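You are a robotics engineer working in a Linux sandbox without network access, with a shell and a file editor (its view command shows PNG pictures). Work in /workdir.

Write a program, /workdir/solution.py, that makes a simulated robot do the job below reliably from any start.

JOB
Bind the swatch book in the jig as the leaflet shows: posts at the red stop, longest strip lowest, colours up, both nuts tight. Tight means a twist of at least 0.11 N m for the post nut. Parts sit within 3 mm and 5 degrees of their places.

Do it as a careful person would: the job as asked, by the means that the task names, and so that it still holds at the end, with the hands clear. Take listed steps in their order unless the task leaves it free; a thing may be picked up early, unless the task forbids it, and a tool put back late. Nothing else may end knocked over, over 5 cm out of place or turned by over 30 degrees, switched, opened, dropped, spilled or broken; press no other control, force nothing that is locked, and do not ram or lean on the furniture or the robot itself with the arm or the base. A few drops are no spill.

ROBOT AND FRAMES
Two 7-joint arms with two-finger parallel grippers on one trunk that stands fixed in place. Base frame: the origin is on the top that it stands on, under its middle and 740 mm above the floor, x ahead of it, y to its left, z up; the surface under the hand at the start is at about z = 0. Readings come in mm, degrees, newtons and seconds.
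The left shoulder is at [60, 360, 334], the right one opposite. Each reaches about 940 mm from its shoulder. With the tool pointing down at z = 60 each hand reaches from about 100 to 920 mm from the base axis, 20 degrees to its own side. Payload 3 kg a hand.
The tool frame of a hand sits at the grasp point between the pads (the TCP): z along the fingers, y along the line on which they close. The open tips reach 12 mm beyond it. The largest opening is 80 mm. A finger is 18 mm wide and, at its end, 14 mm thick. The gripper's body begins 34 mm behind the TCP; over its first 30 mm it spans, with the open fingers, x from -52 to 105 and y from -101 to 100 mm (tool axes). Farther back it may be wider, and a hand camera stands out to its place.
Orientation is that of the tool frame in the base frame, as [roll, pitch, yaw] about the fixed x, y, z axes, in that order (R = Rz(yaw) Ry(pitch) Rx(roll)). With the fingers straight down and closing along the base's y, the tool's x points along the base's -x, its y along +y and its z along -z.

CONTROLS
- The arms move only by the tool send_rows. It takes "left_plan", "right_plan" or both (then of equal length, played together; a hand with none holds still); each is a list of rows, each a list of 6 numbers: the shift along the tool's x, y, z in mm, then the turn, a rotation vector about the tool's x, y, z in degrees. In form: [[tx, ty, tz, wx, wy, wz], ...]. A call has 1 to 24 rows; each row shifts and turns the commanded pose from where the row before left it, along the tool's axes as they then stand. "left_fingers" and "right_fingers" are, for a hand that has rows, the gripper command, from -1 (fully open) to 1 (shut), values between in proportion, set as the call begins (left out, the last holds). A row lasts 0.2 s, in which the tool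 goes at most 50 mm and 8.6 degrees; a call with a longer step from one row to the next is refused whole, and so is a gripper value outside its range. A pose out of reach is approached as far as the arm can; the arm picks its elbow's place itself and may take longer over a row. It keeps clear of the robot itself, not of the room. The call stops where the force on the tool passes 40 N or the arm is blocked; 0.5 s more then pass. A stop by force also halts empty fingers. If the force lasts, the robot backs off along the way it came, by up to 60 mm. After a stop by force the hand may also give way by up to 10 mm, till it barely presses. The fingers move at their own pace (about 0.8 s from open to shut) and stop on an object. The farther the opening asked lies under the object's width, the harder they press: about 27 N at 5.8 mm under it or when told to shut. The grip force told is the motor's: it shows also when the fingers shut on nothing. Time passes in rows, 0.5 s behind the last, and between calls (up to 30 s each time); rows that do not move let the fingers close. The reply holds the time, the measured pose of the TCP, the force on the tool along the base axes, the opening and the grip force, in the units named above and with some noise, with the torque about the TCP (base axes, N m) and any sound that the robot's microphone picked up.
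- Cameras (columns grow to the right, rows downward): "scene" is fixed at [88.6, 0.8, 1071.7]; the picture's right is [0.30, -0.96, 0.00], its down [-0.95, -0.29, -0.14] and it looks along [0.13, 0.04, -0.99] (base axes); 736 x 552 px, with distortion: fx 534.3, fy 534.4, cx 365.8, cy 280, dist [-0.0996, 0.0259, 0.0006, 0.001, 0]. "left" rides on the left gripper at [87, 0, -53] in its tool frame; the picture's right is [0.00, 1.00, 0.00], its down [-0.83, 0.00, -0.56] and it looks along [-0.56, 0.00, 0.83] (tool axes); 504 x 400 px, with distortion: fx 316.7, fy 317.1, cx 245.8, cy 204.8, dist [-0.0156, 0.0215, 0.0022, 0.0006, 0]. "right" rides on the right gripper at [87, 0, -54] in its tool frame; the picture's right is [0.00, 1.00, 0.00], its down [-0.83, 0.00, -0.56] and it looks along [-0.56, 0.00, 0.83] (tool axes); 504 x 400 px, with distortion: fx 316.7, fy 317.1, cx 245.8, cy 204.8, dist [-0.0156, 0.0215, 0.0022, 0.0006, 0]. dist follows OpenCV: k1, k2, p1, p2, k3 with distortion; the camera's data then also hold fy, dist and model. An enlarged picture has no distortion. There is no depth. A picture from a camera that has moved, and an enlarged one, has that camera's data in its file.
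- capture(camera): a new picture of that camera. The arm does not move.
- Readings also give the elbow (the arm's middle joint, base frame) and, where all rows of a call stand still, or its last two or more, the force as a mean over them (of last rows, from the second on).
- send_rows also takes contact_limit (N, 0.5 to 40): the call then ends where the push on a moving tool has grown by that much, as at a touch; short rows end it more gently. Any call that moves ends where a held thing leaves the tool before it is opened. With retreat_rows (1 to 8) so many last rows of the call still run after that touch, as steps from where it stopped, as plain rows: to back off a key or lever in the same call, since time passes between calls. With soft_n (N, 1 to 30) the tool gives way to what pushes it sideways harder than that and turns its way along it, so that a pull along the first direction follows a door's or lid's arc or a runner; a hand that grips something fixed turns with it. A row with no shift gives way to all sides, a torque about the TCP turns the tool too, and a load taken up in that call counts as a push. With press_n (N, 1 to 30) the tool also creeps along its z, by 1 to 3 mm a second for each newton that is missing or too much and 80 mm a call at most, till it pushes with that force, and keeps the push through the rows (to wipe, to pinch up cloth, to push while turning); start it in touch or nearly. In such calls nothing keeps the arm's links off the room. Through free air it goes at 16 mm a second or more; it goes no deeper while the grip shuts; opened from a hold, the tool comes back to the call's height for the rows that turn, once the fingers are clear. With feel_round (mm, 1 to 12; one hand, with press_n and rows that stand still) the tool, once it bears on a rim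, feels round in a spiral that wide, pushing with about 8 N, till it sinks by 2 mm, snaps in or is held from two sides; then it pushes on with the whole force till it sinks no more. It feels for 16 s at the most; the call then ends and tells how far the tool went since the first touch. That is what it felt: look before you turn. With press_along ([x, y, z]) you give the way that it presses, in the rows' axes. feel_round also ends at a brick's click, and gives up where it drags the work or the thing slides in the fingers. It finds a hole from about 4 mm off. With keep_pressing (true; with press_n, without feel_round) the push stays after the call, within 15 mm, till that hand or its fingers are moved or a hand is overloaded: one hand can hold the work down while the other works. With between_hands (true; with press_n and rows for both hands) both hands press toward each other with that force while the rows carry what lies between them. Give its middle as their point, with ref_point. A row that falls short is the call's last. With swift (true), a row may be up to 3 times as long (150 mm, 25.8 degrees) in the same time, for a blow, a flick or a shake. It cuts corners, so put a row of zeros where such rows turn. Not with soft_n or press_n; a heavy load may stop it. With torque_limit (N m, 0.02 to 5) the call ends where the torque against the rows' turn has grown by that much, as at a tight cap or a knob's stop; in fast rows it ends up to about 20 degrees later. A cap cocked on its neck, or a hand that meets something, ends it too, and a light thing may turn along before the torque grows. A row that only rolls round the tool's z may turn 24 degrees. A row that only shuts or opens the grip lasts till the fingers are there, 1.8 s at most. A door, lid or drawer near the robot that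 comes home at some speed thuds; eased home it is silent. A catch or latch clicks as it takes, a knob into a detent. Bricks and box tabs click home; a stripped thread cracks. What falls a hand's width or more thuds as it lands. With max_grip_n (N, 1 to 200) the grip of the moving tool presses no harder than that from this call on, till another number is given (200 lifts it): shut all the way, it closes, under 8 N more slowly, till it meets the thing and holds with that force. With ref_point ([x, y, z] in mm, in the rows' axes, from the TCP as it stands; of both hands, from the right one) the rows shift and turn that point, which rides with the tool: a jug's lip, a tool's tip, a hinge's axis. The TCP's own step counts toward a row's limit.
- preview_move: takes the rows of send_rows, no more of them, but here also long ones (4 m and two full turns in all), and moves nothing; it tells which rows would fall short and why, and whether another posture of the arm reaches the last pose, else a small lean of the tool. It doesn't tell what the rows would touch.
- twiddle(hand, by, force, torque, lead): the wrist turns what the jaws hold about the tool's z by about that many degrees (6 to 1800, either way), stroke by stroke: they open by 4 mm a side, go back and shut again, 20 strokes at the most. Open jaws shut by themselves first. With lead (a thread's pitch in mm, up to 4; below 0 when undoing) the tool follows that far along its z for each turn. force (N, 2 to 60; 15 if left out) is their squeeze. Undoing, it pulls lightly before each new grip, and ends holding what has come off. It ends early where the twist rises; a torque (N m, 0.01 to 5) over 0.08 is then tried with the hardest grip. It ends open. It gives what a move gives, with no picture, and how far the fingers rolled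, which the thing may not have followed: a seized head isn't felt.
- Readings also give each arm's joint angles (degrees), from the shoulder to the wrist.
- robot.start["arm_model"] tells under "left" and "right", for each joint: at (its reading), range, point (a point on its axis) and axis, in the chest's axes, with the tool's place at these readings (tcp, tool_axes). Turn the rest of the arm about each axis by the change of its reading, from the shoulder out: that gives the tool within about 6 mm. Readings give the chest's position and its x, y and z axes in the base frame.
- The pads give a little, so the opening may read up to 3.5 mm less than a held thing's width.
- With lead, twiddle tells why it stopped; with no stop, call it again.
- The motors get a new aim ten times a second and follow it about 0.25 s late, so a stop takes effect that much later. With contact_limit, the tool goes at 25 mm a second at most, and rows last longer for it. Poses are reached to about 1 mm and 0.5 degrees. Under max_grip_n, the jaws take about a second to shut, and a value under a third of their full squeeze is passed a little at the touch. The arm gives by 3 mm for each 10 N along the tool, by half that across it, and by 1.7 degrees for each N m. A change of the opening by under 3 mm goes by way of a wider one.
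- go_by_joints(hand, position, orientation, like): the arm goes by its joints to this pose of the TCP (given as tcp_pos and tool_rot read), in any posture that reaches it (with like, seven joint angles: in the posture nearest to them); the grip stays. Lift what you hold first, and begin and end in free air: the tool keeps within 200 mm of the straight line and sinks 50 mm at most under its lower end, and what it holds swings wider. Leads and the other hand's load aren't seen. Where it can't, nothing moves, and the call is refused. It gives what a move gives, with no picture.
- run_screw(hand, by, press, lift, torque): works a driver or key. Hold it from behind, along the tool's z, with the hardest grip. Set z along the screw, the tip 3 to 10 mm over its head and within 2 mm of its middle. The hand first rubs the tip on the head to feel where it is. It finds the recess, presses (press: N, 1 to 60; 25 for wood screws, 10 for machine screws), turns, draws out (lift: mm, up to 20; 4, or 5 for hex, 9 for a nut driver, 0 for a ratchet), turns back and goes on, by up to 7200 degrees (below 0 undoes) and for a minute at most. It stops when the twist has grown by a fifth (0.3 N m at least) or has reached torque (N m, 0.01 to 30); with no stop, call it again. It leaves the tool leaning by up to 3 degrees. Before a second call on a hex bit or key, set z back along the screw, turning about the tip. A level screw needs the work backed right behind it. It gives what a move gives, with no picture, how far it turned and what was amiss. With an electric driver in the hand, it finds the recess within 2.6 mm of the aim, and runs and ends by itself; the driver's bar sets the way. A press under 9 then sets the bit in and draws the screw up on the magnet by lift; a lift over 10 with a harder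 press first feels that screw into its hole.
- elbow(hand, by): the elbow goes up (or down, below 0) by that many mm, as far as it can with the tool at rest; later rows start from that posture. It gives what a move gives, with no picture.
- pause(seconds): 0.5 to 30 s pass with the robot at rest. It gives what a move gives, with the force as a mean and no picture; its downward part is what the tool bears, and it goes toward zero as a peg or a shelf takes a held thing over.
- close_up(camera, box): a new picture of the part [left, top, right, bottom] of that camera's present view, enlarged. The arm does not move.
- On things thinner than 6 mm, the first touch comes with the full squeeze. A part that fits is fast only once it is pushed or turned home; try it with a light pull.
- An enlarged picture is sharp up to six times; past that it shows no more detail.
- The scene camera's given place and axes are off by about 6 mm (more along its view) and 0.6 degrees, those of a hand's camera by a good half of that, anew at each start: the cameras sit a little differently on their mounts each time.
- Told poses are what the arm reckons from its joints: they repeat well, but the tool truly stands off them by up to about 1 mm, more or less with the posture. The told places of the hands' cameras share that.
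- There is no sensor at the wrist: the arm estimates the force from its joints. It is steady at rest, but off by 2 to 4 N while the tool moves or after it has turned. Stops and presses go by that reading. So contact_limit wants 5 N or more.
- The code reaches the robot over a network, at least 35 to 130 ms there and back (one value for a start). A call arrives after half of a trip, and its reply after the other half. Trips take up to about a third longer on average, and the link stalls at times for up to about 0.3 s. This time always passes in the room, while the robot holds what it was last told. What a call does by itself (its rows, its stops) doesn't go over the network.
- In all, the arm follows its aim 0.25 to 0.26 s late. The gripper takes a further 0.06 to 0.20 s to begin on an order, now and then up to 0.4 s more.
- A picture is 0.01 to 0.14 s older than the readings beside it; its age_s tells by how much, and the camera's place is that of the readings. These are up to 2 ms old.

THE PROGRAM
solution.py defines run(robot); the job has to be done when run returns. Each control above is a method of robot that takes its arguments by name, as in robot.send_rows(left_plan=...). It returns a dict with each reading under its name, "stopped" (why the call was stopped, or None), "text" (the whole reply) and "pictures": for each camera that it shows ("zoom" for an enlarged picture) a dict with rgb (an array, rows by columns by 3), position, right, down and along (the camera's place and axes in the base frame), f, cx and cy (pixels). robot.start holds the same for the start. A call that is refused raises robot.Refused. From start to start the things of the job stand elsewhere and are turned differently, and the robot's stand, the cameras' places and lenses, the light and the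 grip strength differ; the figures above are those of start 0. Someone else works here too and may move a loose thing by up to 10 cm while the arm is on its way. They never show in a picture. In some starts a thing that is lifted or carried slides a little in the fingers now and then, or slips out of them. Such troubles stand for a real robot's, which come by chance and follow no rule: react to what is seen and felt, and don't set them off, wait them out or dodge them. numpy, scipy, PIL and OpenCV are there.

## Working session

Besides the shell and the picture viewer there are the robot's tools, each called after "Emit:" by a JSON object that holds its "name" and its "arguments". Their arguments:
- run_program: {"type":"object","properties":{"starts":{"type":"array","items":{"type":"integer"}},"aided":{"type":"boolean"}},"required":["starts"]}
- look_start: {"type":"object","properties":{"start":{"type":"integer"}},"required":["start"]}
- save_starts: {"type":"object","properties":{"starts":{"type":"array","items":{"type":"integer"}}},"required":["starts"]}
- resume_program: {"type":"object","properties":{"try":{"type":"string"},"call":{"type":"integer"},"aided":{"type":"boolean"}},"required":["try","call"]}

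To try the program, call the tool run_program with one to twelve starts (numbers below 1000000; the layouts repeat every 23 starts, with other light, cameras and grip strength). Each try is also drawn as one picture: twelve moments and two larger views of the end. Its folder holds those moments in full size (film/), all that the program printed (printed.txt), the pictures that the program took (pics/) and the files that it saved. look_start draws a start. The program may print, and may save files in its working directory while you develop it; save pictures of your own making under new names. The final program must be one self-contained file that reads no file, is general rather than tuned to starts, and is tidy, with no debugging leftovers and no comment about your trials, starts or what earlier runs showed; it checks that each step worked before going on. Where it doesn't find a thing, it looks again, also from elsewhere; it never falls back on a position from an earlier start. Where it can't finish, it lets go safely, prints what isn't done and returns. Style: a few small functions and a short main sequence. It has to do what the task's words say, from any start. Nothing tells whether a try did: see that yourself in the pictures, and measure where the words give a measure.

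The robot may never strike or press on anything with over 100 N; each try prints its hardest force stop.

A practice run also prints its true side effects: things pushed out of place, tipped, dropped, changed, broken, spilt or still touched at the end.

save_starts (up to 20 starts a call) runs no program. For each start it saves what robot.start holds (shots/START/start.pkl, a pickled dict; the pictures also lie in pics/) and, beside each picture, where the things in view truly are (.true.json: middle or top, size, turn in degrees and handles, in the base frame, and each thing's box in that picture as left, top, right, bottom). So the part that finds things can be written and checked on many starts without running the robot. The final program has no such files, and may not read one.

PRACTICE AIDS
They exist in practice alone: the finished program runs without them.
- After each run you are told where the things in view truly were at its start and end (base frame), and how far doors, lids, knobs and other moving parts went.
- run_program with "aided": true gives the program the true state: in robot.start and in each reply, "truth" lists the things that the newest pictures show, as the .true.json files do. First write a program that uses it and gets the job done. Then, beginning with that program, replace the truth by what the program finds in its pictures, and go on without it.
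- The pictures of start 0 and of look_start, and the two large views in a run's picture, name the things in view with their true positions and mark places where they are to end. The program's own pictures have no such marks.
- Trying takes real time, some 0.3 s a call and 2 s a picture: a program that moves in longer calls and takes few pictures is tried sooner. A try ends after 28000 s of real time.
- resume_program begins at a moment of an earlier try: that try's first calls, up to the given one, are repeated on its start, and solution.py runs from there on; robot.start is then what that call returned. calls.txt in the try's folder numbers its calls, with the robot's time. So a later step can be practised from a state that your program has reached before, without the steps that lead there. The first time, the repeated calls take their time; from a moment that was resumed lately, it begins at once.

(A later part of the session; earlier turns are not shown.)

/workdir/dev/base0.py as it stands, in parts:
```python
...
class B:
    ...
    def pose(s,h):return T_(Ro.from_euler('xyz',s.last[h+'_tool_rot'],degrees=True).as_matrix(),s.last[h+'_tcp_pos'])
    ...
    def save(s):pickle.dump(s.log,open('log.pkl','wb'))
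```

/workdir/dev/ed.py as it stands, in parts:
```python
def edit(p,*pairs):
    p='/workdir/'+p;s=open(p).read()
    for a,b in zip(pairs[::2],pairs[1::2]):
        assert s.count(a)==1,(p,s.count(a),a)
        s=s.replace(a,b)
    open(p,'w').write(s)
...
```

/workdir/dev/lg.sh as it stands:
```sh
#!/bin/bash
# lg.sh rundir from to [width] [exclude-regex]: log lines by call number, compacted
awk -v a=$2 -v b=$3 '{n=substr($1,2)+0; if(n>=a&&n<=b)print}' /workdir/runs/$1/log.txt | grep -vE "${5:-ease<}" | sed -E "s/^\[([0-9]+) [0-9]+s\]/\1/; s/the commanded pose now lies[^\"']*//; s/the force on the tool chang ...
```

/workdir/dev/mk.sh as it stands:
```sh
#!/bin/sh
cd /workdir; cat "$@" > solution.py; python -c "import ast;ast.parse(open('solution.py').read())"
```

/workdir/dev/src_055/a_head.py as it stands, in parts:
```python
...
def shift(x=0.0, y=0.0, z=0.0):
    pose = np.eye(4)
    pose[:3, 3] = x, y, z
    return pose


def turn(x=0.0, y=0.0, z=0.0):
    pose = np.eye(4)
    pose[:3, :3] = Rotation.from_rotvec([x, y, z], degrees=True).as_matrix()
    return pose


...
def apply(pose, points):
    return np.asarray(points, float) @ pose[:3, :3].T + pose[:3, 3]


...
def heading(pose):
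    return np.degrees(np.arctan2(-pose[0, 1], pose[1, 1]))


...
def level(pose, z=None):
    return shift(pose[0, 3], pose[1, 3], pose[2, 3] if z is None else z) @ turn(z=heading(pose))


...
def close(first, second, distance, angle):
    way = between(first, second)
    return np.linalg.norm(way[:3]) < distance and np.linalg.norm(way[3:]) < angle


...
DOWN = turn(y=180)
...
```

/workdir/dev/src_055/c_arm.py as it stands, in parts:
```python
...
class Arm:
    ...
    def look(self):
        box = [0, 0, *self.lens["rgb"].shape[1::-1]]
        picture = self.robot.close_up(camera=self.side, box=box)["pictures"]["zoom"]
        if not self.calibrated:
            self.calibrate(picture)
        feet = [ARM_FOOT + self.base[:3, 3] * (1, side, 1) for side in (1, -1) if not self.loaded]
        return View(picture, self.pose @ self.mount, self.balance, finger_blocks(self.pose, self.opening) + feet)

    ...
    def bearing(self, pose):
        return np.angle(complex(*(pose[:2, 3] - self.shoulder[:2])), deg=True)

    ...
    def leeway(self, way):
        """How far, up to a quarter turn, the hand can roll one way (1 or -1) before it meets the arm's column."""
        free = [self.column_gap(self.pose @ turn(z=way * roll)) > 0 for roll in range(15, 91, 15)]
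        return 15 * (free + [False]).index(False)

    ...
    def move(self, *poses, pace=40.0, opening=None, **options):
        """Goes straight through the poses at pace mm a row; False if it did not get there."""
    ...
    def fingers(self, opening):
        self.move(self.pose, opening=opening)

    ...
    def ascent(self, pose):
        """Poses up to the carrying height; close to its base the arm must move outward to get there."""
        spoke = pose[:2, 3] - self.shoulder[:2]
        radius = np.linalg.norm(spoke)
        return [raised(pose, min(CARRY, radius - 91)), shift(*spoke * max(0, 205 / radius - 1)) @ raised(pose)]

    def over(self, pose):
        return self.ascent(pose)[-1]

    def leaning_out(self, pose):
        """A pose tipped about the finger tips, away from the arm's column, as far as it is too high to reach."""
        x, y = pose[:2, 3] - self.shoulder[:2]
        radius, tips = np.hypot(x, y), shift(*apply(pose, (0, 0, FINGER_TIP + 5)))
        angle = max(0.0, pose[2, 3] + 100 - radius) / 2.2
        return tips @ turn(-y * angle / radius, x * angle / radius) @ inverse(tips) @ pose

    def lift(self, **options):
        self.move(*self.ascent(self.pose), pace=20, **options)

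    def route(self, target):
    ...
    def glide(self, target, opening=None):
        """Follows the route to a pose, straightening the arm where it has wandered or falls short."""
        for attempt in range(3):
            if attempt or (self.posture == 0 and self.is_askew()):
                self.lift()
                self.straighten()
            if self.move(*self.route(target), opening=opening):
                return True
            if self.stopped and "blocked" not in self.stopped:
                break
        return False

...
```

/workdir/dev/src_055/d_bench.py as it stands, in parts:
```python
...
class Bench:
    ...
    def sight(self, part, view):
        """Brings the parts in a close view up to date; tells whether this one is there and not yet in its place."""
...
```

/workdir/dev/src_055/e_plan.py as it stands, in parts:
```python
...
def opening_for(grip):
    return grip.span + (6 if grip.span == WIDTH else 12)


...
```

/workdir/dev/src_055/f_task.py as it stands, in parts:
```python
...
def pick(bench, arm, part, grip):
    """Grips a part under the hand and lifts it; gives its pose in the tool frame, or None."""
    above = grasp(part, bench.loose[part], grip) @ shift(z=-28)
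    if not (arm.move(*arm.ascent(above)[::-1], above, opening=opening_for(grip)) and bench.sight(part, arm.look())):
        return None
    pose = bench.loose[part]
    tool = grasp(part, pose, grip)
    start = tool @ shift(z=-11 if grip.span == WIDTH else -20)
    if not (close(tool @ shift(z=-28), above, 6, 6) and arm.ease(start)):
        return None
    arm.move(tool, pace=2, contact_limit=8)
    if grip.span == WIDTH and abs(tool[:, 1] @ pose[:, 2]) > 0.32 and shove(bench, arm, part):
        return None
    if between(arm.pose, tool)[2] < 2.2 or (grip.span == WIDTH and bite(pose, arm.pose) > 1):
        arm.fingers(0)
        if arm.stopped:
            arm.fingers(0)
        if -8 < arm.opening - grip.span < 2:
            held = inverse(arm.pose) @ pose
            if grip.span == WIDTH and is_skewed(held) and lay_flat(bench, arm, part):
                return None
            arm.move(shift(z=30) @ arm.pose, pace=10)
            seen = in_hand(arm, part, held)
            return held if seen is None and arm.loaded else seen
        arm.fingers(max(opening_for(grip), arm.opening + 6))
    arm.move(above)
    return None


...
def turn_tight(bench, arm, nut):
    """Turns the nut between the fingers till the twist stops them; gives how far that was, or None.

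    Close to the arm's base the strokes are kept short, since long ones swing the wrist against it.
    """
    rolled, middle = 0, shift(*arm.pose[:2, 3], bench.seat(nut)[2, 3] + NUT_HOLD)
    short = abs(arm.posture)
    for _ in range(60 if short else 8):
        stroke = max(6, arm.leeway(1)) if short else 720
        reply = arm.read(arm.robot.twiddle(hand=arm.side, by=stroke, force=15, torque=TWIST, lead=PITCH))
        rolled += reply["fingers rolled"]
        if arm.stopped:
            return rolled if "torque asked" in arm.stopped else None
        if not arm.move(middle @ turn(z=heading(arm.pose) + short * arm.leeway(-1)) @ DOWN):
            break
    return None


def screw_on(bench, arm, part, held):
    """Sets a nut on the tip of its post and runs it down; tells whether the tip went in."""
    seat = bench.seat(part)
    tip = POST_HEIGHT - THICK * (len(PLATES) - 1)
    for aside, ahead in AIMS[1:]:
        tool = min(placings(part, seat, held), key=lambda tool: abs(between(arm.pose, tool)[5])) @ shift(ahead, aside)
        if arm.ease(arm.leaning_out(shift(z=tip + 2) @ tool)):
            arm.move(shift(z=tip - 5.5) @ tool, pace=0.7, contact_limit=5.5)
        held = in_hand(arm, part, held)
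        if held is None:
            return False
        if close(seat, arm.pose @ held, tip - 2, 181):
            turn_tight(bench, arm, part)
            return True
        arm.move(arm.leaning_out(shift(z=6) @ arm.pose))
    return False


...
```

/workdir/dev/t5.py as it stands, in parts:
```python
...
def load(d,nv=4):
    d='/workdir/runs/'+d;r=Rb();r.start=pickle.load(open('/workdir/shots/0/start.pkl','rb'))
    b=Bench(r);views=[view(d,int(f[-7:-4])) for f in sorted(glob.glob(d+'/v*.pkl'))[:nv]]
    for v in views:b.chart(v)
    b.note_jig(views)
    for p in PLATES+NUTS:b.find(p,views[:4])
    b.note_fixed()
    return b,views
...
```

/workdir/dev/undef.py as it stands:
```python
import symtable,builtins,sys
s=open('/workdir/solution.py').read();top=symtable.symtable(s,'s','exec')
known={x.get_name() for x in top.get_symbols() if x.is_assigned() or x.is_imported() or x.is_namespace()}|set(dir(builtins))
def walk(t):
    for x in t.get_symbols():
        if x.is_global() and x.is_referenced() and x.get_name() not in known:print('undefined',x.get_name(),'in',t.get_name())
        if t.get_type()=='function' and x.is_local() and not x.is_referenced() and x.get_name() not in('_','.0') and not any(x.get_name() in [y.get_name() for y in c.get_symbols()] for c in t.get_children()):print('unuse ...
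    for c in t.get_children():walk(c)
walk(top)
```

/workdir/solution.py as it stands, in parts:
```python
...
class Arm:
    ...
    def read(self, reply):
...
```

```bash
cd /workdir; python - <<'E'
import sys; sys.path.insert(0,'dev'); from ed import edit
edit('src/c_arm.py',
'''        angle = max(0.0, pose[2, 3] + 100 - radius) / 2.2
''','''        angle = max(0.0, pose[2, 3] + 104 - radius) / 2.8
''',
'''    def lift(self, **options):
        self.move(*self.ascent(self.pose), pace=20, **options)
''','''    def is_cramped(self):
        """Whether a move that did not get there was held up by the arm itself rather than by a thing."""
        return not self.stopped or "blocked" in self.stopped

    def lift(self, **options):
        """Goes up to the carrying height; if the arm meets its column on the way, it first draws outward."""
        if not self.move(*self.ascent(self.pose), pace=20, **options) and self.is_cramped():
            outward = shift(*apply(turn(z=self.bearing(self.pose)), (30, 0, 0))) @ self.pose
            self.move(outward, self.over(outward), pace=10, **options)

    def lower(self, pose, **options):
        """Comes down from the carrying height, cutting the corner if the arm meets its column."""
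        return (self.move(*self.ascent(pose)[::-1], pose, **options)
                or (self.is_cramped() and self.move(pose, pace=10, contact_limit=15, **options)))
''',
'''            if self.stopped and "blocked" not in self.stopped:
                break
''','''            if not self.is_cramped():
                break
''')
edit('src/f_task.py',
'''    if not (arm.move(*arm.ascent(above)[::-1], above, opening=opening_for(grip)) and bench.sight(part, arm.look())):
''','''    if not (arm.lower(above, opening=opening_for(grip)) and bench.sight(part, arm.look())):
''',
'''    for _ in range(60 if short else 8):
''','''    for _ in range(70 if short else 8):
''',
'''        if arm.stopped:
            return rolled if "torque asked" in arm.stopped else None
        if not arm.move(middle @ turn(z=heading(arm.pose) + short * arm.leeway(-1)) @ DOWN):
            break
    return None
''','''        if arm.stopped and not ("no room" in arm.stopped and reply["fingers rolled"] > 5):
            return rolled if "torque asked" in arm.stopped else None
        if arm.opening < nut.length + 4:
            arm.fingers(nut.length + 13)
        arm.move(middle @ turn(z=heading(arm.pose) + short * arm.leeway(-1)) @ DOWN)
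        if not close(middle, arm.pose, 4, 181):
            break
    return None
''',
'''            arm.move(shift(z=tip - 5.5) @ tool, pace=0.7, contact_limit=5.5)
''','''            arm.move(arm.leaning_out(shift(z=tip - 5.5) @ tool), pace=0.7, contact_limit=5.5)
''',
'''            turn_tight(bench, arm, part)
            return True
        arm.move(arm.leaning_out(shift(z=6) @ arm.pose))
''','''            if turn_tight(bench, arm, part) is None:
                bench.loose[part] = seat @ shift(z=4)
            return True
        arm.move(arm.leaning_out(level(arm.pose) @ shift(z=6) @ DOWN))
''')
E
cat dev/stop1.py dev/rs.py; dev/xr.sh 1 dev/stop1.py; python dev/undef.py | grep undefined; awk 'length>120' src/*.py
```

```text
_bind1 = bind; _count = [0]
def bind(bench, part):
    if part in bench.bound: return
    if _count[0] >= 1: raise Unfinished("enough")
    _count[0] += 1; _bind1(bench, part)
_fetch1 = fetch; _fc = [0]
def fetch(*a):
    _fc[0] += 1
    if _fc[0] > 8: raise Unfinished("enough fetching")
    return _fetch1(*a)


def resumed(robot):
    """A spy whose start holds both hands' pictures."""
    pics = {side: robot.capture(camera=side)["pictures"][side] for side in ("left", "right")}
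    spy = _Spy(robot); spy.start = dict(robot.start, pictures=pics)
    return spy
undefined _CALLER in _note
```

Emit:
{"name": "resume_program", "arguments": {"try": "055_start57", "call": 74}}

```text
start 57: the program ran to its end; ended at 352 s after 77 calls; force stops 0; side effects: none; picture: runs/056_start57/film.png
truly, at the start (base frame, mm): back cover middle [420.0, 159.0, 19.0], turned 128.0 degrees; colour strip middle [238.0, -410.0, 10.0], turned -9.0 degrees; colour strip middle [278.0, 370.0, 14.0], turned 2.0 degrees; colour strip middle [270.0, 225.0, 14.0], turned 0.0 degrees; colour strip middle [270.0, 300.0, 14.0], turned 0.0 degrees; colour strip middle [268.0, -219.0, 14.0], turned 2.0 degrees; colour strip middle [263.0, -297.0, 14.0], turned 0.0 degrees; colour strip middle [270.0, 150.0, 14.0], turned 0.0 degrees; front cover middle [270.0, -150.0, 14.0], turned 0.0 degrees; post nut middle [380.0, -213.0, 12.0], turned 144.0 degrees; post nut middle [420.0, -320.0, 12.0], turned 179.0 degrees; green ink can middle [635.0, -330.0, 46.0], turned -87.0 degrees; orange ink can middle [645.0, -465.0, 46.0], turned -80.0 degrees; leaflet middle [606.0, 38.0, 133.0], turned -91.0 degrees; keeper bar middle [335.0, -510.0, 15.0], turned 0.0 degrees
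truly, at the end (base frame, mm): back cover middle [269.0, 0.0, 35.0], turned -90.0 degrees; colour strip middle [269.0, 6.0, 22.0], turned -90.0 degrees; colour strip middle [278.0, 370.0, 14.0], turned 2.0 degrees; colour strip middle [270.0, 225.0, 14.0], turned 0.0 degrees; colour strip middle [270.0, 300.0, 14.0], turned 0.0 degrees; colour strip middle [268.0, -219.0, 14.0], turned 2.0 degrees; colour strip middle [263.0, -297.0, 14.0], turned 0.0 degrees; colour strip middle [270.0, 150.0, 14.0], turned 0.0 degrees; front cover middle [270.0, -150.0, 14.0], turned 0.0 degrees; post nut middle [380.0, -213.0, 12.0], turned 144.0 degrees; post nut middle [420.0, -320.0, 12.0], turned 179.0 degrees; plastic ball middle [197.0, -667.0, 16.0], turned -90.0 degrees; steel ball middle [197.0, -625.0, 16.0], turned -90.0 degrees; glass ball middle [197.0, -583.0, 16.0], turned -90.0 degrees; thumb nut middle [400.0, -658.0, 13.0], turned -180.0 degrees; thumb nut middle [400.0, -590.0, 13.0], turned -180.0 degrees
Stopped at: blue strip (enough). Not done: blue strip, teal strip, green strip, yellow strip, orange strip, red strip, front cover, first nut, second nut, tightening the nuts.
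```

```bash
cd /workdir; stat -c '%w %y' runs/056_start57/log.txt; python dev/sm.py 056_start57; dev/lg.sh 056_start57 0 8 200 | grep -v FIT; dev/lg.sh 056_start57 9 77 200 | grep -E "lower|SHORT|STOP|>>" | head -30; dev/mk.sh src/[a-f]_*.py; python dev/undef.py | grep undefined; python -c "import ast;ast.parse(open('solution.py').read())"; grep -n "dbg\|open(" solution.py; wc -l solution.py; cp -r src dev/src_057; cp solution.py dev/solution_057.py
```

```text
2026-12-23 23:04:07.101834031 +0000 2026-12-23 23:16:14.029801385 +0000
056_start57 | pur@0:short1,short2,short30,lay_flat41,r1!,r1 | end 75 -18]
0 ===== purple strip
1 glide<change_posture r [230.9 -411.2 81.7] [-176.6 0.0 -9.7] w 56.1 q [-84 8 70 164 161 -14 14] ["SHORT: row 1 (row 1: the arm would meet the robot's body; short by 6.0 mm and 0.0 degrees)"] 
2 lift<glide r [230.8 -411.3 81.7] [-176.6 0.0 -9.7] w 56.1 q [-84 8 70 164 161 -14 14] ["SHORT: row 1 (row 1: the arm would meet the robot's body; short by 6.0 mm and 0.0 degrees)"] 
3 lift<glide r [259.5 -419.9 89.4] [-176.7 0.0 -9.7] w 56.1 q [-83 12 72 160 153 -18 24] 
4 swing<straighten r [259.3 -419.7 89.2] [-176.6 0.0 -9.7] w 56.1 q [-83 12 72 160 153 -18 24] 
5 swing<straighten r [259.3 -419.7 89.2] [-176.6 0.0 -9.7] w 56.1 q [-83 12 72 160 153 -18 24] 
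6 glide<change_posture r [222.4 -551.4 125.6] [-179.9 0.0 118.8] w 56.1 q [-128 23 91 157 133 -33 -113] 
7 swing<change_posture r [278.7 -668.7 98.0] [174.3 14.9 118.0] w 56.1 q [-90 7 48 161 68 -5 -51] 
8 swing<change_posture r [285.6 -629.0 135.0] [-179.9 0.1 117.1] w 56.1 q [-51 -9 1 165 0 24 13] 
21 >> choose purple strip -> (70.6 right0 (66.5 0 0 7 50.0 0.2))
29 >> choose purple strip -> (68.2 right1 (66.5 0 0 7 50.0 0.2))
30 lower<pick r [233.6 -412.4 82.7] [-177.1 -0.5 -9.4] w 56.1 q [-84 8 71 164 161 -14 14] ["SHORT: row 2 (row 2: the arm would meet the robot's body; short by 15.0 mm and 0.0 degrees)"] 
31 lower<pick r [222.0 -408.2 40.9] [-177.0 -0.1 -9.7] w 56.1 q [-25 10 24 169 138 -2 50] {cl15} 
38 >> choose purple strip -> (13.8 right1 (74.5 0 0 7 50.0 0.6))
38 >> flattening right1 purple strip -> ([-16. -24. 0. -0. 0.] [0. 0. 5. -0. 0.])
41 >> lay_flat right1 purple strip -> True
41 >> pick right1 purple strip -> None
41 >> choose purple strip -> (14.0 right1 (74.5 0 0 7 50.0 0.6))
43 >> choose purple strip -> (14.2 right1 (74.5 0 0 7 50.0 0.6))
44 lower<pick r [213.9 -429.4 39.2] [179.9 0.1 -9.6] w 56.1 q [-6 11 2 169 139 -1 46] 
50 pick<fetch r [213.9 -430.6 12.4] [-179.9 -0.1 -9.6] w 56.1 q [3 18 -9 166 145 5 38] {cl8} ["stopped in row 6 (right hand): LIMIT; "] STOP
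53 >> pick right1 purple strip -> [8.39 0.09 9.47 0.1 179.87]
62 >> look_at_book right0 purple strip -> [7.03 -0.12 6.84 -0.29 161.9 ]
69 >> thread right0 purple strip -> True
73 >> bind purple strip -> None
1598 solution.py
```

Emit:
{"name": "run_program", "arguments": {"starts": [59,60,64,65,66,68,69,70,71,72]}}

```text
start 59: the program ran to its end; ended at 977 s after 400 calls; force stops 0; side effects: none; picture: runs/057_start59/film.png
truly, at the start (base frame, mm): back cover middle [389.0, 215.0, 19.0], turned 75.0 degrees; colour strip middle [272.0, -408.0, 11.0], turned -3.0 degrees; colour strip middle [266.0, 386.0, 14.0], turned 1.0 degrees; colour strip middle [270.0, 225.0, 14.0], turned 0.0 degrees; colour strip middle [270.0, 300.0, 14.0], turned 0.0 degrees; colour strip middle [270.0, -225.0, 14.0], turned 0.0 degrees; colour strip middle [266.0, -297.0, 14.0], turned -1.0 degrees; colour strip middle [146.0, 35.0, 2.0], turned 22.0 degrees; front cover middle [218.0, -147.0, 9.0], turned -6.0 degrees; post nut middle [370.0, -184.0, 12.0], turned -105.0 degrees; post nut middle [414.0, -260.0, 12.0], turned 16.0 degrees; leaflet middle [569.0, 52.0, 133.0], turned -90.0 degrees; green ink can middle [635.0, -330.0, 46.0], turned -87.0 degrees; orange ink can middle [645.0, -465.0, 46.0], turned -80.0 degrees
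truly, at the end (base frame, mm): back cover middle [270.0, 0.0, 35.0], turned -90.0 degrees; colour strip middle [270.0, 6.0, 21.0], turned -89.0 degrees; colour strip middle [270.0, 11.0, 24.0], turned -89.0 degrees; colour strip middle [271.0, 18.0, 27.0], turned -89.0 degrees; colour strip middle [270.0, 22.0, 30.0], turned -88.0 degrees; colour strip middle [270.0, 28.0, 33.0], turned -88.0 degrees; colour strip middle [270.0, 33.0, 36.0], turned -89.0 degrees; colour strip middle [270.0, 38.0, 39.0], turned -89.0 degrees; front cover middle [270.0, 44.0, 42.0], turned -89.0 degrees; post nut middle [270.0, 20.0, 55.0], turned -128.0 degrees; post nut middle [270.0, 72.0, 55.0], turned -151.0 degrees; plastic ball middle [197.0, -667.0, 16.0], turned -90.0 degrees; steel ball middle [197.0, -625.0, 16.0], turned -90.0 degrees; glass ball middle [197.0, -583.0, 16.0], turned -90.0 degrees; thumb nut middle [400.0, -658.0, 13.0], turned 180.0 degrees; thumb nut middle [400.0, -590.0, 13.0], turned 180.0 degrees
The swatch book is bound.

start 60: the program ran to its end; ended at 1221 s after 492 calls; force stops 0; side effects: none; picture: runs/057_start60/film.png
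truly, at the start (base frame, mm): back cover middle [404.0, 612.0, 19.0], turned -53.0 degrees; colour strip middle [179.0, -11.0, 2.0], turned -22.0 degrees; colour strip middle [356.0, 770.0, 9.0], turned -3.0 degrees; colour strip middle [270.0, 625.0, 14.0], turned 0.0 degrees; colour strip middle [270.0, 700.0, 14.0], turned 0.0 degrees; colour strip middle [270.0, 175.0, 14.0], turned 0.0 degrees; colour strip middle [268.0, 100.0, 14.0], turned -1.0 degrees; colour strip middle [270.0, 550.0, 14.0], turned 0.0 degrees; front cover middle [279.0, 251.0, 14.0], turned 1.0 degrees; post nut middle [516.0, 132.0, 12.0], turned 45.0 degrees; post nut middle [369.0, 233.0, 12.0], turned 16.0 degrees; green ink can middle [635.0, 70.0, 46.0], turned -87.0 degrees; orange ink can middle [645.0, -65.0, 46.0], turned -80.0 degrees; keeper bar middle [335.0, -110.0, 15.0], turned 0.0 degrees
truly, at the end (base frame, mm): back cover middle [270.0, 400.0, 35.0], turned -90.0 degrees; colour strip middle [269.0, 405.0, 21.0], turned -90.0 degrees; colour strip middle [270.0, 411.0, 24.0], turned -90.0 degrees; colour strip middle [269.0, 417.0, 27.0], turned -90.0 degrees; colour strip middle [271.0, 422.0, 30.0], turned -90.0 degrees; colour strip middle [271.0, 427.0, 33.0], turned -90.0 degrees; colour strip middle [270.0, 434.0, 36.0], turned -89.0 degrees; colour strip middle [269.0, 440.0, 39.0], turned -89.0 degrees; front cover middle [270.0, 445.0, 42.0], turned -89.0 degrees; post nut middle [270.0, 420.0, 55.0], turned 169.0 degrees; post nut middle [270.0, 472.0, 55.0], turned 105.0 degrees; rubber wheel middle [403.0, -591.0, 22.0], turned -90.0 degrees; brush wheel middle [403.0, -511.0, 22.0], turned -90.0 degrees
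The swatch book is bound.

start 64: the program ran to its end; ended at 1218 s after 491 calls; force stops 0; side effects: none; picture: runs/057_start64/film.png
truly, at the start (base frame, mm): back cover middle [398.0, 421.0, 26.0], turned -121.0 degrees; colour strip middle [367.0, -84.0, 8.0], turned 12.0 degrees; colour strip middle [275.0, 686.0, 14.0], turned 4.0 degrees; colour strip middle [270.0, 525.0, 14.0], turned 0.0 degrees; colour strip middle [270.0, 600.0, 14.0], turned 0.0 degrees; colour strip middle [270.0, 75.0, 14.0], turned 0.0 degrees; colour strip middle [270.0, 0.0, 14.0], turned 0.0 degrees; colour strip middle [257.0, 456.0, 14.0], turned -2.0 degrees; front cover middle [270.0, 150.0, 14.0], turned 0.0 degrees; post nut middle [442.0, 284.0, 12.0], turned 40.0 degrees; post nut middle [438.0, 118.0, 12.0], turned -59.0 degrees; green ink can middle [635.0, -30.0, 46.0], turned -87.0 degrees; orange ink can middle [645.0, -165.0, 46.0], turned -80.0 degrees; leaflet middle [608.0, 286.0, 133.0], turned -91.0 degrees; keeper bar middle [335.0, -210.0, 15.0], turned 0.0 degrees
truly, at the end (base frame, mm): back cover middle [270.0, 300.0, 35.0], turned -90.0 degrees; colour strip middle [270.0, 306.0, 21.0], turned -90.0 degrees; colour strip middle [270.0, 311.0, 24.0], turned -90.0 degrees; colour strip middle [270.0, 317.0, 27.0], turned -90.0 degrees; colour strip middle [271.0, 322.0, 30.0], turned -90.0 degrees; colour strip middle [271.0, 327.0, 33.0], turned -90.0 degrees; colour strip middle [269.0, 333.0, 36.0], turned -90.0 degrees; colour strip middle [269.0, 338.0, 39.0], turned -90.0 degrees; front cover middle [269.0, 344.0, 42.0], turned -90.0 degrees; post nut middle [270.0, 372.0, 55.0], turned -140.0 degrees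; post nut middle [270.0, 320.0, 55.0], turned 62.0 degrees; rubber wheel middle [403.0, -691.0, 22.0], turned -90.0 degrees; brush wheel middle [403.0, -611.0, 22.0], turned -90.0 degrees
The swatch book is bound.

start 65: the program ran to its end; ended at 1099 s after 460 calls; force stops 1, the hardest at 40 N; side effects: none; picture: runs/057_start65/film.png
truly, at the start (base frame, mm): back cover middle [366.0, 123.0, 26.0], turned -122.0 degrees; colour strip middle [259.0, -406.0, 12.0], turned 6.0 degrees; colour strip middle [277.0, 403.0, 13.0], turned 3.0 degrees; colour strip middle [270.0, 225.0, 14.0], turned 0.0 degrees; colour strip middle [265.0, 300.0, 14.0], turned -2.0 degrees; colour strip middle [270.0, -225.0, 14.0], turned 0.0 degrees; colour strip middle [265.0, -319.0, 14.0], turned 3.0 degrees; colour strip middle [270.0, 150.0, 14.0], turned 0.0 degrees; front cover middle [150.0, -146.0, 2.0], turned -4.0 degrees; post nut middle [441.0, -316.0, 12.0], turned 115.0 degrees; post nut middle [384.0, -188.0, 12.0], turned -64.0 degrees; leaflet middle [563.0, 46.0, 133.0], turned -95.0 degrees; green ink can middle [635.0, -330.0, 46.0], turned -87.0 degrees; orange ink can middle [645.0, -465.0, 46.0], turned -80.0 degrees
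truly, at the end (base frame, mm): back cover middle [270.0, -1.0, 35.0], turned -90.0 degrees; colour strip middle [270.0, 4.0, 21.0], turned -90.0 degrees; colour strip middle [270.0, 10.0, 24.0], turned -90.0 degrees; colour strip middle [270.0, 15.0, 27.0], turned -90.0 degrees; colour strip middle [270.0, 21.0, 30.0], turned -90.0 degrees; colour strip middle [271.0, 27.0, 33.0], turned -90.0 degrees; colour strip middle [271.0, 32.0, 36.0], turned -90.0 degrees; colour strip middle [270.0, 38.0, 39.0], turned -90.0 degrees; front cover middle [271.0, 43.0, 42.0], turned -90.0 degrees; post nut middle [270.0, 71.0, 55.0], turned -116.0 degrees; post nut middle [270.0, 19.0, 55.0], turned 124.0 degrees; plastic ball middle [197.0, -667.0, 16.0], turned -90.0 degrees; steel ball middle [197.0, -625.0, 16.0], turned -90.0 degrees; glass ball middle [197.0, -583.0, 16.0], turned -90.0 degrees; thumb nut middle [400.0, -658.0, 13.0], turned 180.0 degrees; thumb nut middle [400.0, -590.0, 13.0], turned 180.0 degrees
The swatch book is bound.

start 66: the program ran to its end; ended at 1332 s after 531 calls; force stops 0; side effects: none; picture: runs/057_start66/film.png
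truly, at the start (base frame, mm): back cover middle [383.0, 638.0, 19.0], turned -97.0 degrees; colour strip middle [277.0, -7.0, 12.0], turned 8.0 degrees; colour strip middle [356.0, 800.0, 9.0], turned -6.0 degrees; colour strip middle [276.0, 631.0, 14.0], turned 0.0 degrees; colour strip middle [270.0, 700.0, 14.0], turned 0.0 degrees; colour strip middle [270.0, 175.0, 14.0], turned 0.0 degrees; colour strip middle [270.0, 100.0, 14.0], turned 0.0 degrees; colour strip middle [150.0, 534.0, 2.0], turned -37.0 degrees; front cover middle [301.0, 244.0, 14.0], turned 0.0 degrees; post nut middle [405.0, 286.0, 12.0], turned -88.0 degrees; post nut middle [391.0, 160.0, 12.0], turned 57.0 degrees; green ink can middle [635.0, 70.0, 46.0], turned -87.0 degrees; leaflet middle [585.0, 366.0, 133.0], turned -87.0 degrees; orange ink can middle [645.0, -65.0, 46.0], turned -80.0 degrees; keeper bar middle [335.0, -110.0, 15.0], turned 0.0 degrees; thumb nut middle [400.0, -190.0, 13.0], turned 180.0 degrees
truly, at the end (base frame, mm): back cover middle [270.0, 400.0, 35.0], turned -90.0 degrees; colour strip middle [270.0, 406.0, 21.0], turned -90.0 degrees; colour strip middle [270.0, 411.0, 24.0], turned -90.0 degrees; colour strip middle [270.0, 417.0, 27.0], turned -90.0 degrees; colour strip middle [270.0, 422.0, 30.0], turned -90.0 degrees; colour strip middle [270.0, 428.0, 33.0], turned -90.0 degrees; colour strip middle [270.0, 433.0, 36.0], turned -90.0 degrees; colour strip middle [270.0, 439.0, 39.0], turned -90.0 degrees; front cover middle [270.0, 444.0, 42.0], turned -90.0 degrees; post nut middle [270.0, 472.0, 55.0], turned 35.0 degrees; post nut middle [270.0, 420.0, 55.0], turned 153.0 degrees; rubber wheel middle [403.0, -591.0, 22.0], turned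 -90.0 degrees; brush wheel middle [403.0, -511.0, 22.0], turned -90.0 degrees
The swatch book is bound.

start 68: the program ran to its end; ended at 1350 s after 550 calls; force stops 0; side effects: none; picture: runs/057_start68/film.png
truly, at the start (base frame, mm): back cover middle [403.0, 428.0, 27.0], turned 149.0 degrees; colour strip middle [254.0, 8.0, 14.0], turned 0.0 degrees; colour strip middle [163.0, 799.0, 2.0], turned 1.0 degrees; colour strip middle [272.0, 634.0, 14.0], turned 0.0 degrees; colour strip middle [266.0, 704.0, 14.0], turned 4.0 degrees; colour strip middle [270.0, 175.0, 14.0], turned 0.0 degrees; colour strip middle [264.0, 105.0, 14.0], turned 0.0 degrees; colour strip middle [270.0, 550.0, 14.0], turned 0.0 degrees; front cover middle [270.0, 253.0, 14.0], turned -1.0 degrees; post nut middle [442.0, 307.0, 12.0], turned -25.0 degrees; post nut middle [407.0, 170.0, 12.0], turned 114.0 degrees; green ink can middle [635.0, 70.0, 46.0], turned -87.0 degrees; orange ink can middle [645.0, -65.0, 46.0], turned -80.0 degrees; leaflet middle [606.0, 410.0, 133.0], turned -91.0 degrees; keeper bar middle [335.0, -110.0, 15.0], turned 0.0 degrees; thumb nut middle [400.0, -190.0, 13.0], turned 180.0 degrees
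truly, at the end (base frame, mm): back cover middle [270.0, 400.0, 35.0], turned -90.0 degrees; colour strip middle [271.0, 406.0, 22.0], turned -89.0 degrees; colour strip middle [271.0, 412.0, 24.0], turned -90.0 degrees; colour strip middle [271.0, 417.0, 27.0], turned -89.0 degrees; colour strip middle [271.0, 422.0, 30.0], turned -89.0 degrees; colour strip middle [271.0, 428.0, 33.0], turned -89.0 degrees; colour strip middle [271.0, 434.0, 36.0], turned -89.0 degrees; colour strip middle [270.0, 439.0, 39.0], turned -90.0 degrees; front cover middle [270.0, 444.0, 42.0], turned -90.0 degrees; post nut middle [270.0, 472.0, 55.0], turned 126.0 degrees; post nut middle [270.0, 420.0, 55.0], turned -150.0 degrees; rubber wheel middle [403.0, -591.0, 22.0], turned -90.0 degrees; brush wheel middle [403.0, -511.0, 22.0], turned -90.0 degrees
The swatch book is bound.

start 69: the program ran to its end; ended at 954 s after 396 calls; force stops 0; side effects: none; picture: runs/057_start69/film.png
truly, at the start (base frame, mm): back cover middle [192.0, 58.0, 24.0], turned -69.0 degrees; colour strip middle [309.0, -377.0, 13.0], turned 9.0 degrees; colour strip middle [243.0, 382.0, 13.0], turned -10.0 degrees; colour strip middle [270.0, 223.0, 14.0], turned 0.0 degrees; colour strip middle [270.0, 300.0, 14.0], turned 0.0 degrees; colour strip middle [270.0, -225.0, 14.0], turned 0.0 degrees; colour strip middle [270.0, -300.0, 14.0], turned 0.0 degrees; colour strip middle [271.0, 153.0, 14.0], turned -2.0 degrees; front cover middle [180.0, -129.0, 2.0], turned -28.0 degrees; post nut middle [372.0, -265.0, 12.0], turned 149.0 degrees; post nut middle [482.0, -248.0, 12.0], turned 140.0 degrees; green ink can middle [635.0, -330.0, 46.0], turned -87.0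 degrees; leaflet middle [603.0, 0.0, 133.0], turned -90.0 degrees; orange ink can middle [645.0, -465.0, 46.0], turned -80.0 degrees; keeper bar middle [335.0, -510.0, 15.0], turned 0.0 degrees
truly, at the end (base frame, mm): back cover middle [270.0, -1.0, 35.0], turned -90.0 degrees; colour strip middle [271.0, 4.0, 22.0], turned -90.0 degrees; colour strip middle [271.0, 10.0, 24.0], turned -89.0 degrees; colour strip middle [271.0, 15.0, 27.0], turned -89.0 degrees; colour strip middle [270.0, 21.0, 30.0], turned -89.0 degrees; colour strip middle [271.0, 27.0, 33.0], turned -90.0 degrees; colour strip middle [270.0, 32.0, 36.0], turned -90.0 degrees; colour strip middle [271.0, 38.0, 39.0], turned -90.0 degrees; front cover middle [270.0, 43.0, 42.0], turned -90.0 degrees; post nut middle [270.0, 19.0, 55.0], turned -56.0 degrees; post nut middle [270.0, 71.0, 55.0], turned -34.0 degrees; plastic ball middle [197.0, -667.0, 16.0], turned -90.0 degrees; steel ball middle [197.0, -625.0, 16.0], turned -90.0 degrees; glass ball middle [197.0, -583.0, 16.0], turned -90.0 degrees; thumb nut middle [400.0, -658.0, 13.0], turned -180.0 degrees; thumb nut middle [400.0, -590.0, 13.0], turned -180.0 degrees
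The swatch book is bound.

start 70: the program ran to its end; ended at 918 s after 375 calls; force stops 1, the hardest at 40 N; side effects: none; picture: runs/057_start70/film.png
truly, at the start (base frame, mm): back cover middle [428.0, 146.0, 25.0], turned -100.0 degrees; colour strip middle [308.0, -374.0, 13.0], turned 6.0 degrees; colour strip middle [281.0, 376.0, 14.0], turned -7.0 degrees; colour strip middle [235.0, 231.0, 12.0], turned 2.0 degrees; colour strip middle [270.0, 300.0, 14.0], turned 0.0 degrees; colour strip middle [270.0, -225.0, 14.0], turned 0.0 degrees; colour strip middle [270.0, -300.0, 14.0], turned 0.0 degrees; colour strip middle [259.0, 152.0, 14.0], turned 2.0 degrees; front cover middle [146.0, -68.0, 2.0], turned 29.0 degrees; post nut middle [441.0, -178.0, 12.0], turned 110.0 degrees; post nut middle [426.0, -296.0, 12.0], turned 31.0 degrees; green ink can middle [635.0, -330.0, 46.0], turned -87.0 degrees; leaflet middle [606.0, -17.0, 133.0], turned -91.0 degrees; orange ink can middle [645.0, -465.0, 46.0], turned -80.0 degrees; keeper bar middle [335.0, -510.0, 15.0], turned 0.0 degrees
truly, at the end (base frame, mm): back cover middle [270.0, 0.0, 35.0], turned -90.0 degrees; colour strip middle [270.0, 5.0, 22.0], turned -90.0 degrees; colour strip middle [271.0, 11.0, 24.0], turned -89.0 degrees; colour strip middle [271.0, 16.0, 27.0], turned -89.0 degrees; colour strip middle [270.0, 22.0, 30.0], turned -90.0 degrees; colour strip middle [270.0, 28.0, 33.0], turned -89.0 degrees; colour strip middle [270.0, 33.0, 36.0], turned -89.0 degrees; colour strip middle [270.0, 38.0, 39.0], turned -90.0 degrees; front cover middle [270.0, 44.0, 42.0], turned -90.0 degrees; post nut middle [270.0, 20.0, 55.0], turned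 -33.0 degrees; post nut middle [270.0, 72.0, 55.0], turned -166.0 degrees; plastic ball middle [197.0, -667.0, 16.0], turned -90.0 degrees; steel ball middle [197.0, -625.0, 16.0], turned -90.0 degrees; glass ball middle [197.0, -583.0, 16.0], turned -90.0 degrees; thumb nut middle [400.0, -658.0, 13.0], turned -180.0 degrees; thumb nut middle [400.0, -590.0, 13.0], turned -180.0 degrees
The swatch book is bound.

start 71: the program ran to its end; ended at 1399 s after 567 calls; force stops 0; side effects: none; picture: runs/057_start71/film.png
truly, at the start (base frame, mm): back cover middle [389.0, 273.0, 28.0], turned 143.0 degrees; colour strip middle [321.0, -82.0, 11.0], turned -6.0 degrees; colour strip middle [276.0, 697.0, 14.0], turned -5.0 degrees; colour strip middle [237.0, 526.0, 12.0], turned -2.0 degrees; colour strip middle [270.0, 600.0, 14.0], turned 0.0 degrees; colour strip middle [270.0, 75.0, 14.0], turned 0.0 degrees; colour strip middle [270.0, 0.0, 14.0], turned 0.0 degrees; colour strip middle [277.0, 450.0, 14.0], turned -1.0 degrees; front cover middle [270.0, 150.0, 14.0], turned 0.0 degrees; post nut middle [359.0, 142.0, 12.0], turned 147.0 degrees; post nut middle [472.0, 70.0, 12.0], turned 55.0 degrees; green ink can middle [635.0, -30.0, 46.0], turned -87.0 degrees; orange ink can middle [645.0, -165.0, 46.0], turned -80.0 degrees; leaflet middle [604.0, 300.0, 133.0], turned -90.0 degrees; keeper bar middle [335.0, -210.0, 15.0], turned 0.0 degrees
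truly, at the end (base frame, mm): back cover middle [270.0, 301.0, 35.0], turned -90.0 degrees; colour strip middle [270.0, 306.0, 22.0], turned -90.0 degrees; colour strip middle [270.0, 312.0, 24.0], turned -89.0 degrees; colour strip middle [270.0, 317.0, 27.0], turned -89.0 degrees; colour strip middle [270.0, 323.0, 30.0], turned -89.0 degrees; colour strip middle [271.0, 329.0, 33.0], turned -89.0 degrees; colour strip middle [270.0, 334.0, 36.0], turned -89.0 degrees; colour strip middle [270.0, 340.0, 39.0], turned -89.0 degrees; front cover middle [270.0, 345.0, 42.0], turned -89.0 degrees; post nut middle [270.0, 321.0, 55.0], turned 107.0 degrees; post nut middle [270.0, 373.0, 55.0], turned -100.0 degrees; rubber wheel middle [403.0, -691.0, 22.0], turned -90.0 degrees; brush wheel middle [403.0, -611.0, 22.0], turned -90.0 degrees
The swatch book is bound.

start 72: the program ran to its end; ended at 1570 s after 677 calls; force stops 0; side effects: none; picture: runs/057_start72/film.png
truly, at the start (base frame, mm): back cover middle [429.0, 599.0, 19.0], turned 88.0 degrees; colour strip middle [333.0, -13.0, 8.0], turned 19.0 degrees; colour strip middle [228.0, 805.0, 11.0], turned 8.0 degrees; colour strip middle [270.0, 625.0, 14.0], turned 0.0 degrees; colour strip middle [268.0, 711.0, 14.0], turned -1.0 degrees; colour strip middle [270.0, 175.0, 14.0], turned 0.0 degrees; colour strip middle [266.0, 109.0, 14.0], turned 0.0 degrees; colour strip middle [270.0, 550.0, 14.0], turned 0.0 degrees; front cover middle [383.0, 284.0, 2.0], turned 13.0 degrees; post nut middle [442.0, 203.0, 12.0], turned -119.0 degrees; post nut middle [369.0, 143.0, 12.0], turned -21.0 degrees; green ink can middle [635.0, 70.0, 46.0], turned -87.0 degrees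; orange ink can middle [645.0, -65.0, 46.0], turned -80.0 degrees; leaflet middle [590.0, 363.0, 133.0], turned -88.0 degrees; keeper bar middle [335.0, -110.0, 15.0], turned 0.0 degrees; thumb nut middle [400.0, -190.0, 13.0], turned -180.0 degrees
truly, at the end (base frame, mm): back cover middle [270.0, 400.0, 35.0], turned -89.0 degrees; colour strip middle [269.0, 405.0, 21.0], turned -90.0 degrees; colour strip middle [270.0, 411.0, 24.0], turned -90.0 degrees; colour strip middle [270.0, 416.0, 27.0], turned -90.0 degrees; colour strip middle [269.0, 421.0, 30.0], turned -90.0 degrees; colour strip middle [270.0, 427.0, 33.0], turned -90.0 degrees; colour strip middle [270.0, 432.0, 36.0], turned -90.0 degrees; colour strip middle [270.0, 438.0, 39.0], turned -90.0 degrees; front cover middle [270.0, 443.0, 42.0], turned -90.0 degrees; post nut middle [270.0, 420.0, 55.0], turned 31.0 degrees; post nut middle [269.0, 472.0, 55.0], turned 169.0 degrees; rubber wheel middle [403.0, -591.0, 22.0], turned -90.0 degrees; brush wheel middle [403.0, -511.0, 22.0], turned -90.0 degrees
The swatch book is bound.
```

```bash
cd /workdir; cmp solution.py dev/solution_057.py && echo same; ls runs/057_start72 runs/057_start72/film; head -3 runs/057_start72/calls.txt; awk '{$1=$2=$3="";print}' runs/057_*/calls.txt | sort | uniq -c | sort -rn | head; ls runs/057_start72/pics | tail -4
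python - <<'E'
import glob,os
from PIL import Image,ImageDraw
ds=sorted(glob.glob('/workdir/runs/057_*'))
W,H=400,318
out=Image.new('RGB',(5*W,2*H))
for i,d in enumerate(ds):
    f=sorted(glob.glob(d+'/pics/*.png'))
    im=Image.open(f[-1]).convert('RGB').resize((W,H));ImageDraw.Draw(im).text((4,4),d[-7:]+' '+os.path.basename(f[-1]),fill='yellow')
    out.paste(im,(i%5*W,i//5*H));print(d[-7:],len(f))
out.save('/tmp/a.png')
E
```

```text
same
runs/057_start72:
calls.txt
film
film.png
pics
printed.txt
solution.py

runs/057_start72/film:
00_0s.png
01_91s.png
02_133s.png
03_189s.png
04_271s.png
05_373s.png
06_533s.png
07_729s.png
08_1007s.png
09_1179s.png
10_1384s.png
11_1570s.png
1 5.6 s send_rows
2 7.0 s send_rows
3 9.6 s send_rows
   3136    send_rows
    807    close_up
    643    go_by_joints
    352    twiddle
661_zoom.json
661_zoom.png
718_zoom.json
718_zoom.png
start59 75
start60 74
start64 81
start65 84
start66 86
start68 85
start69 74
start70 73
start71 98
start72 107
```

View /tmp/a.png

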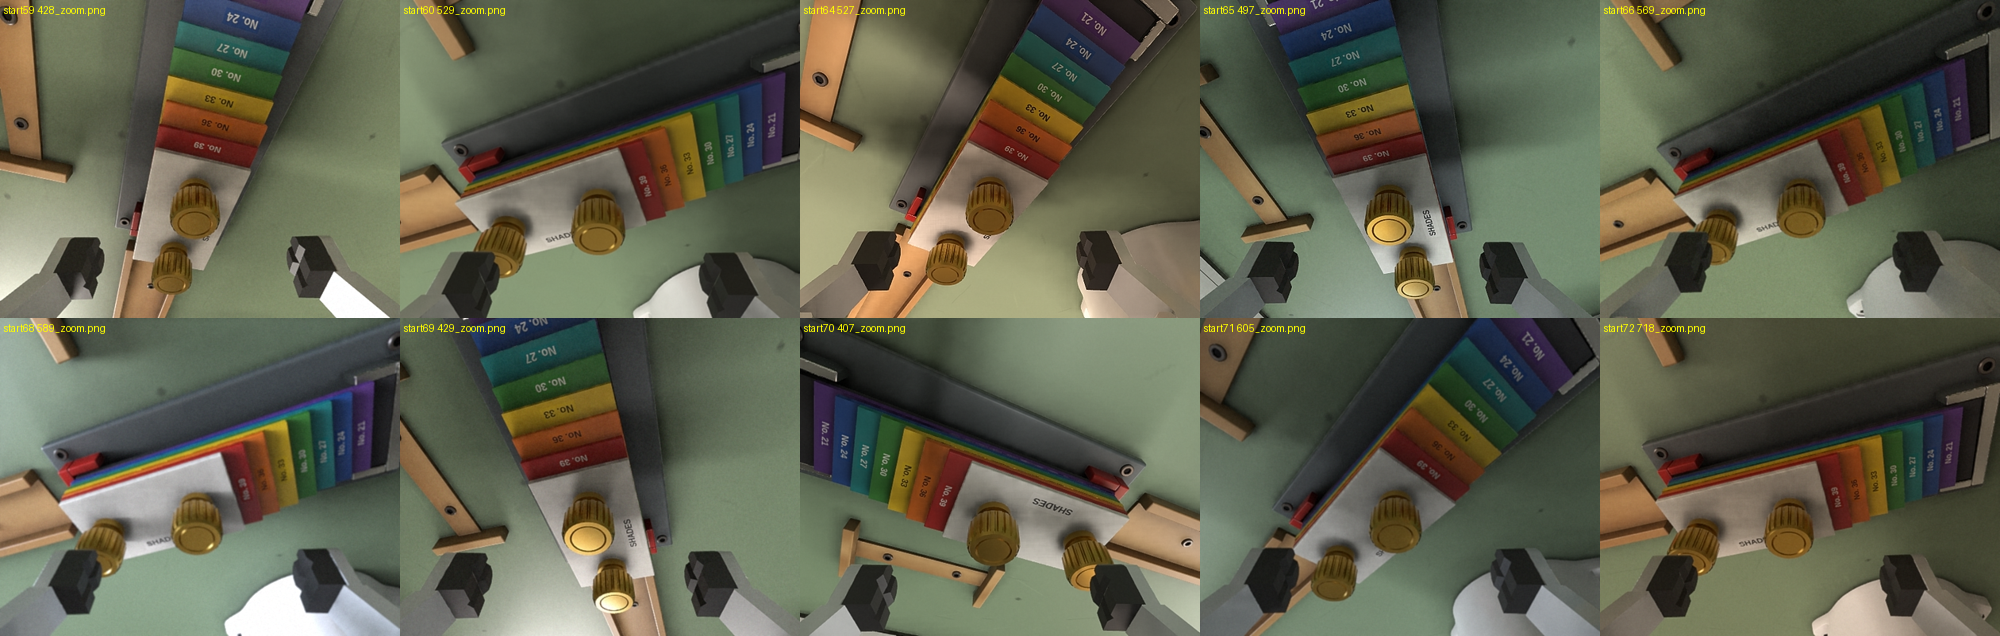

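View /workdir/runs/057_start72/film.png

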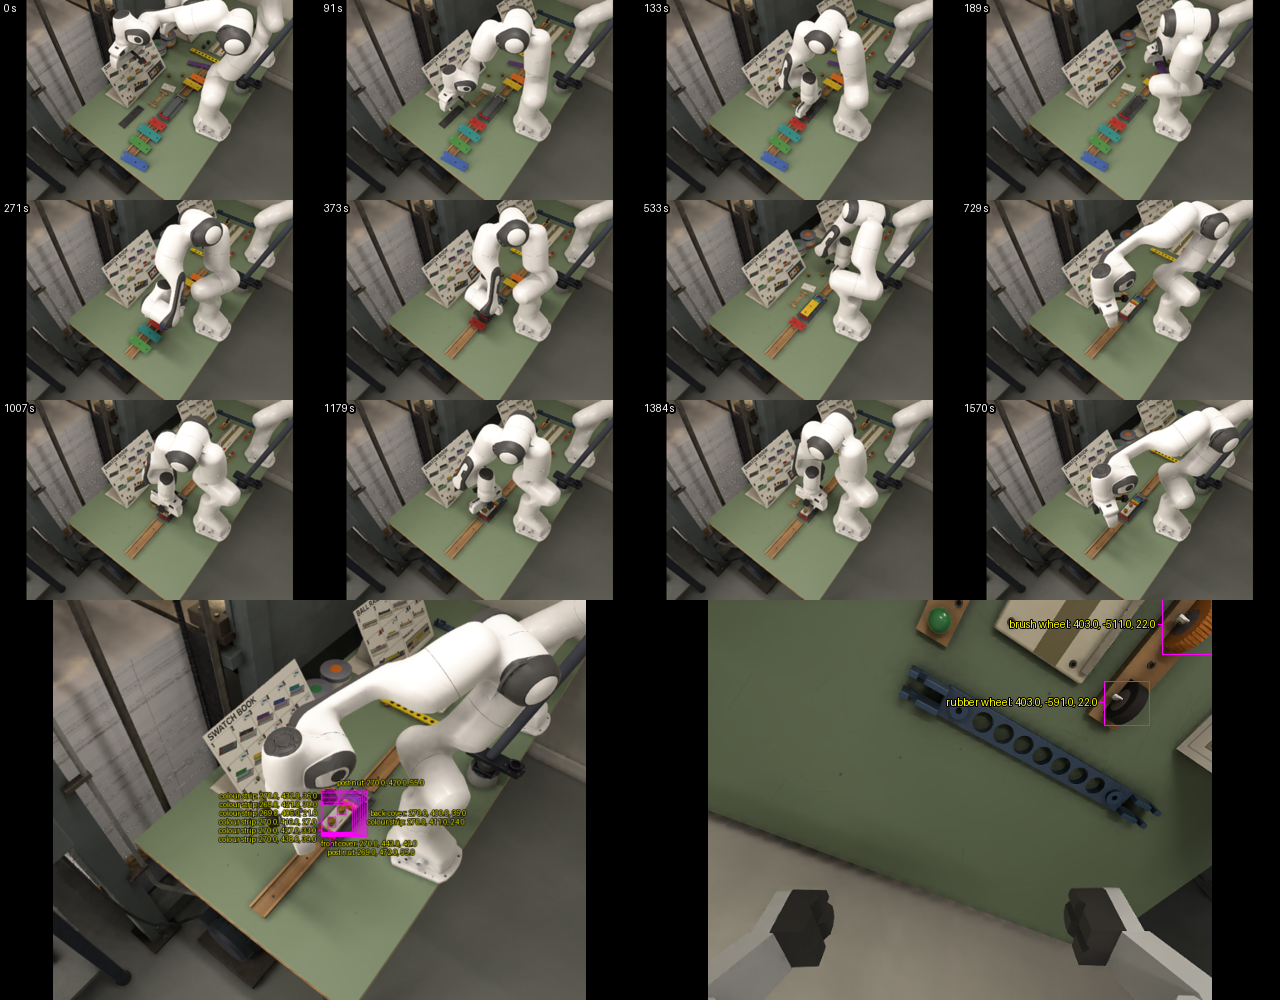

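```bash
cd /workdir; python - <<'E'
import glob,json,os
from PIL import Image,ImageDraw
rows=[]
for d in sorted(glob.glob('/workdir/runs/057_*')):
    fs=sorted(glob.glob(d+'/pics/*zoom.json'))
    def z(f):
        j=json.load(open(f));j=j.get('camera',j) if isinstance(j.get('camera'),dict) else j
        return (j.get('position') or j.get('pos'))[2]
    zs=[z(f) for f in fs]
    again=[i for i in range(6,len(fs)) if zs[i]>300 and zs[i-1]<=300]
    print(d[-7:],len(fs),'new searches at',[os.path.basename(fs[i])[:3] for i in again])
    rows+=[(d[-7:],[f[:-5]+'.png' for f in fs[i-5:i]]) for i in again]
W,H=320,254
out=Image.new('RGB',(5*W,max(1,len(rows))*H))
for r,(n,fs) in enumerate(rows):
    for c,f in enumerate(fs):
        im=Image.open(f).convert('RGB').resize((W,H));ImageDraw.Draw(im).text((4,4),n+' '+os.path.basename(f)[:3],fill='yellow');out.paste(im,(c*W,r*H))
out.save('/tmp/a.png')
E
grep -niE "\b(trial|debug|layout|start [0-9]|earlier run|todo|truth)\b" solution.py; grep -n "print(\|^import\|^from" solution.py
```

```text
start59 72 new searches at []
start60 71 new searches at []
start64 78 new searches at ['337']
start65 81 new searches at []
start66 83 new searches at ['452', '469']
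start68 82 new searches at ['403']
start69 71 new searches at []
start70 70 new searches at []
start71 95 new searches at ['362', '383']
start72 104 new searches at ['463']
7:from collections import namedtuple
8:from itertools import product
10:import cv2
11:import numpy as np
12:from scipy.ndimage import gaussian_filter1d
13:from scipy.spatial import KDTree
14:from scipy.spatial.transform import Rotation
1592:        print("The swatch book is bound.")
1595:        print(f"Stopped at: {left[0]} ({reason}). Not done: {', '.join(left)}.")
```

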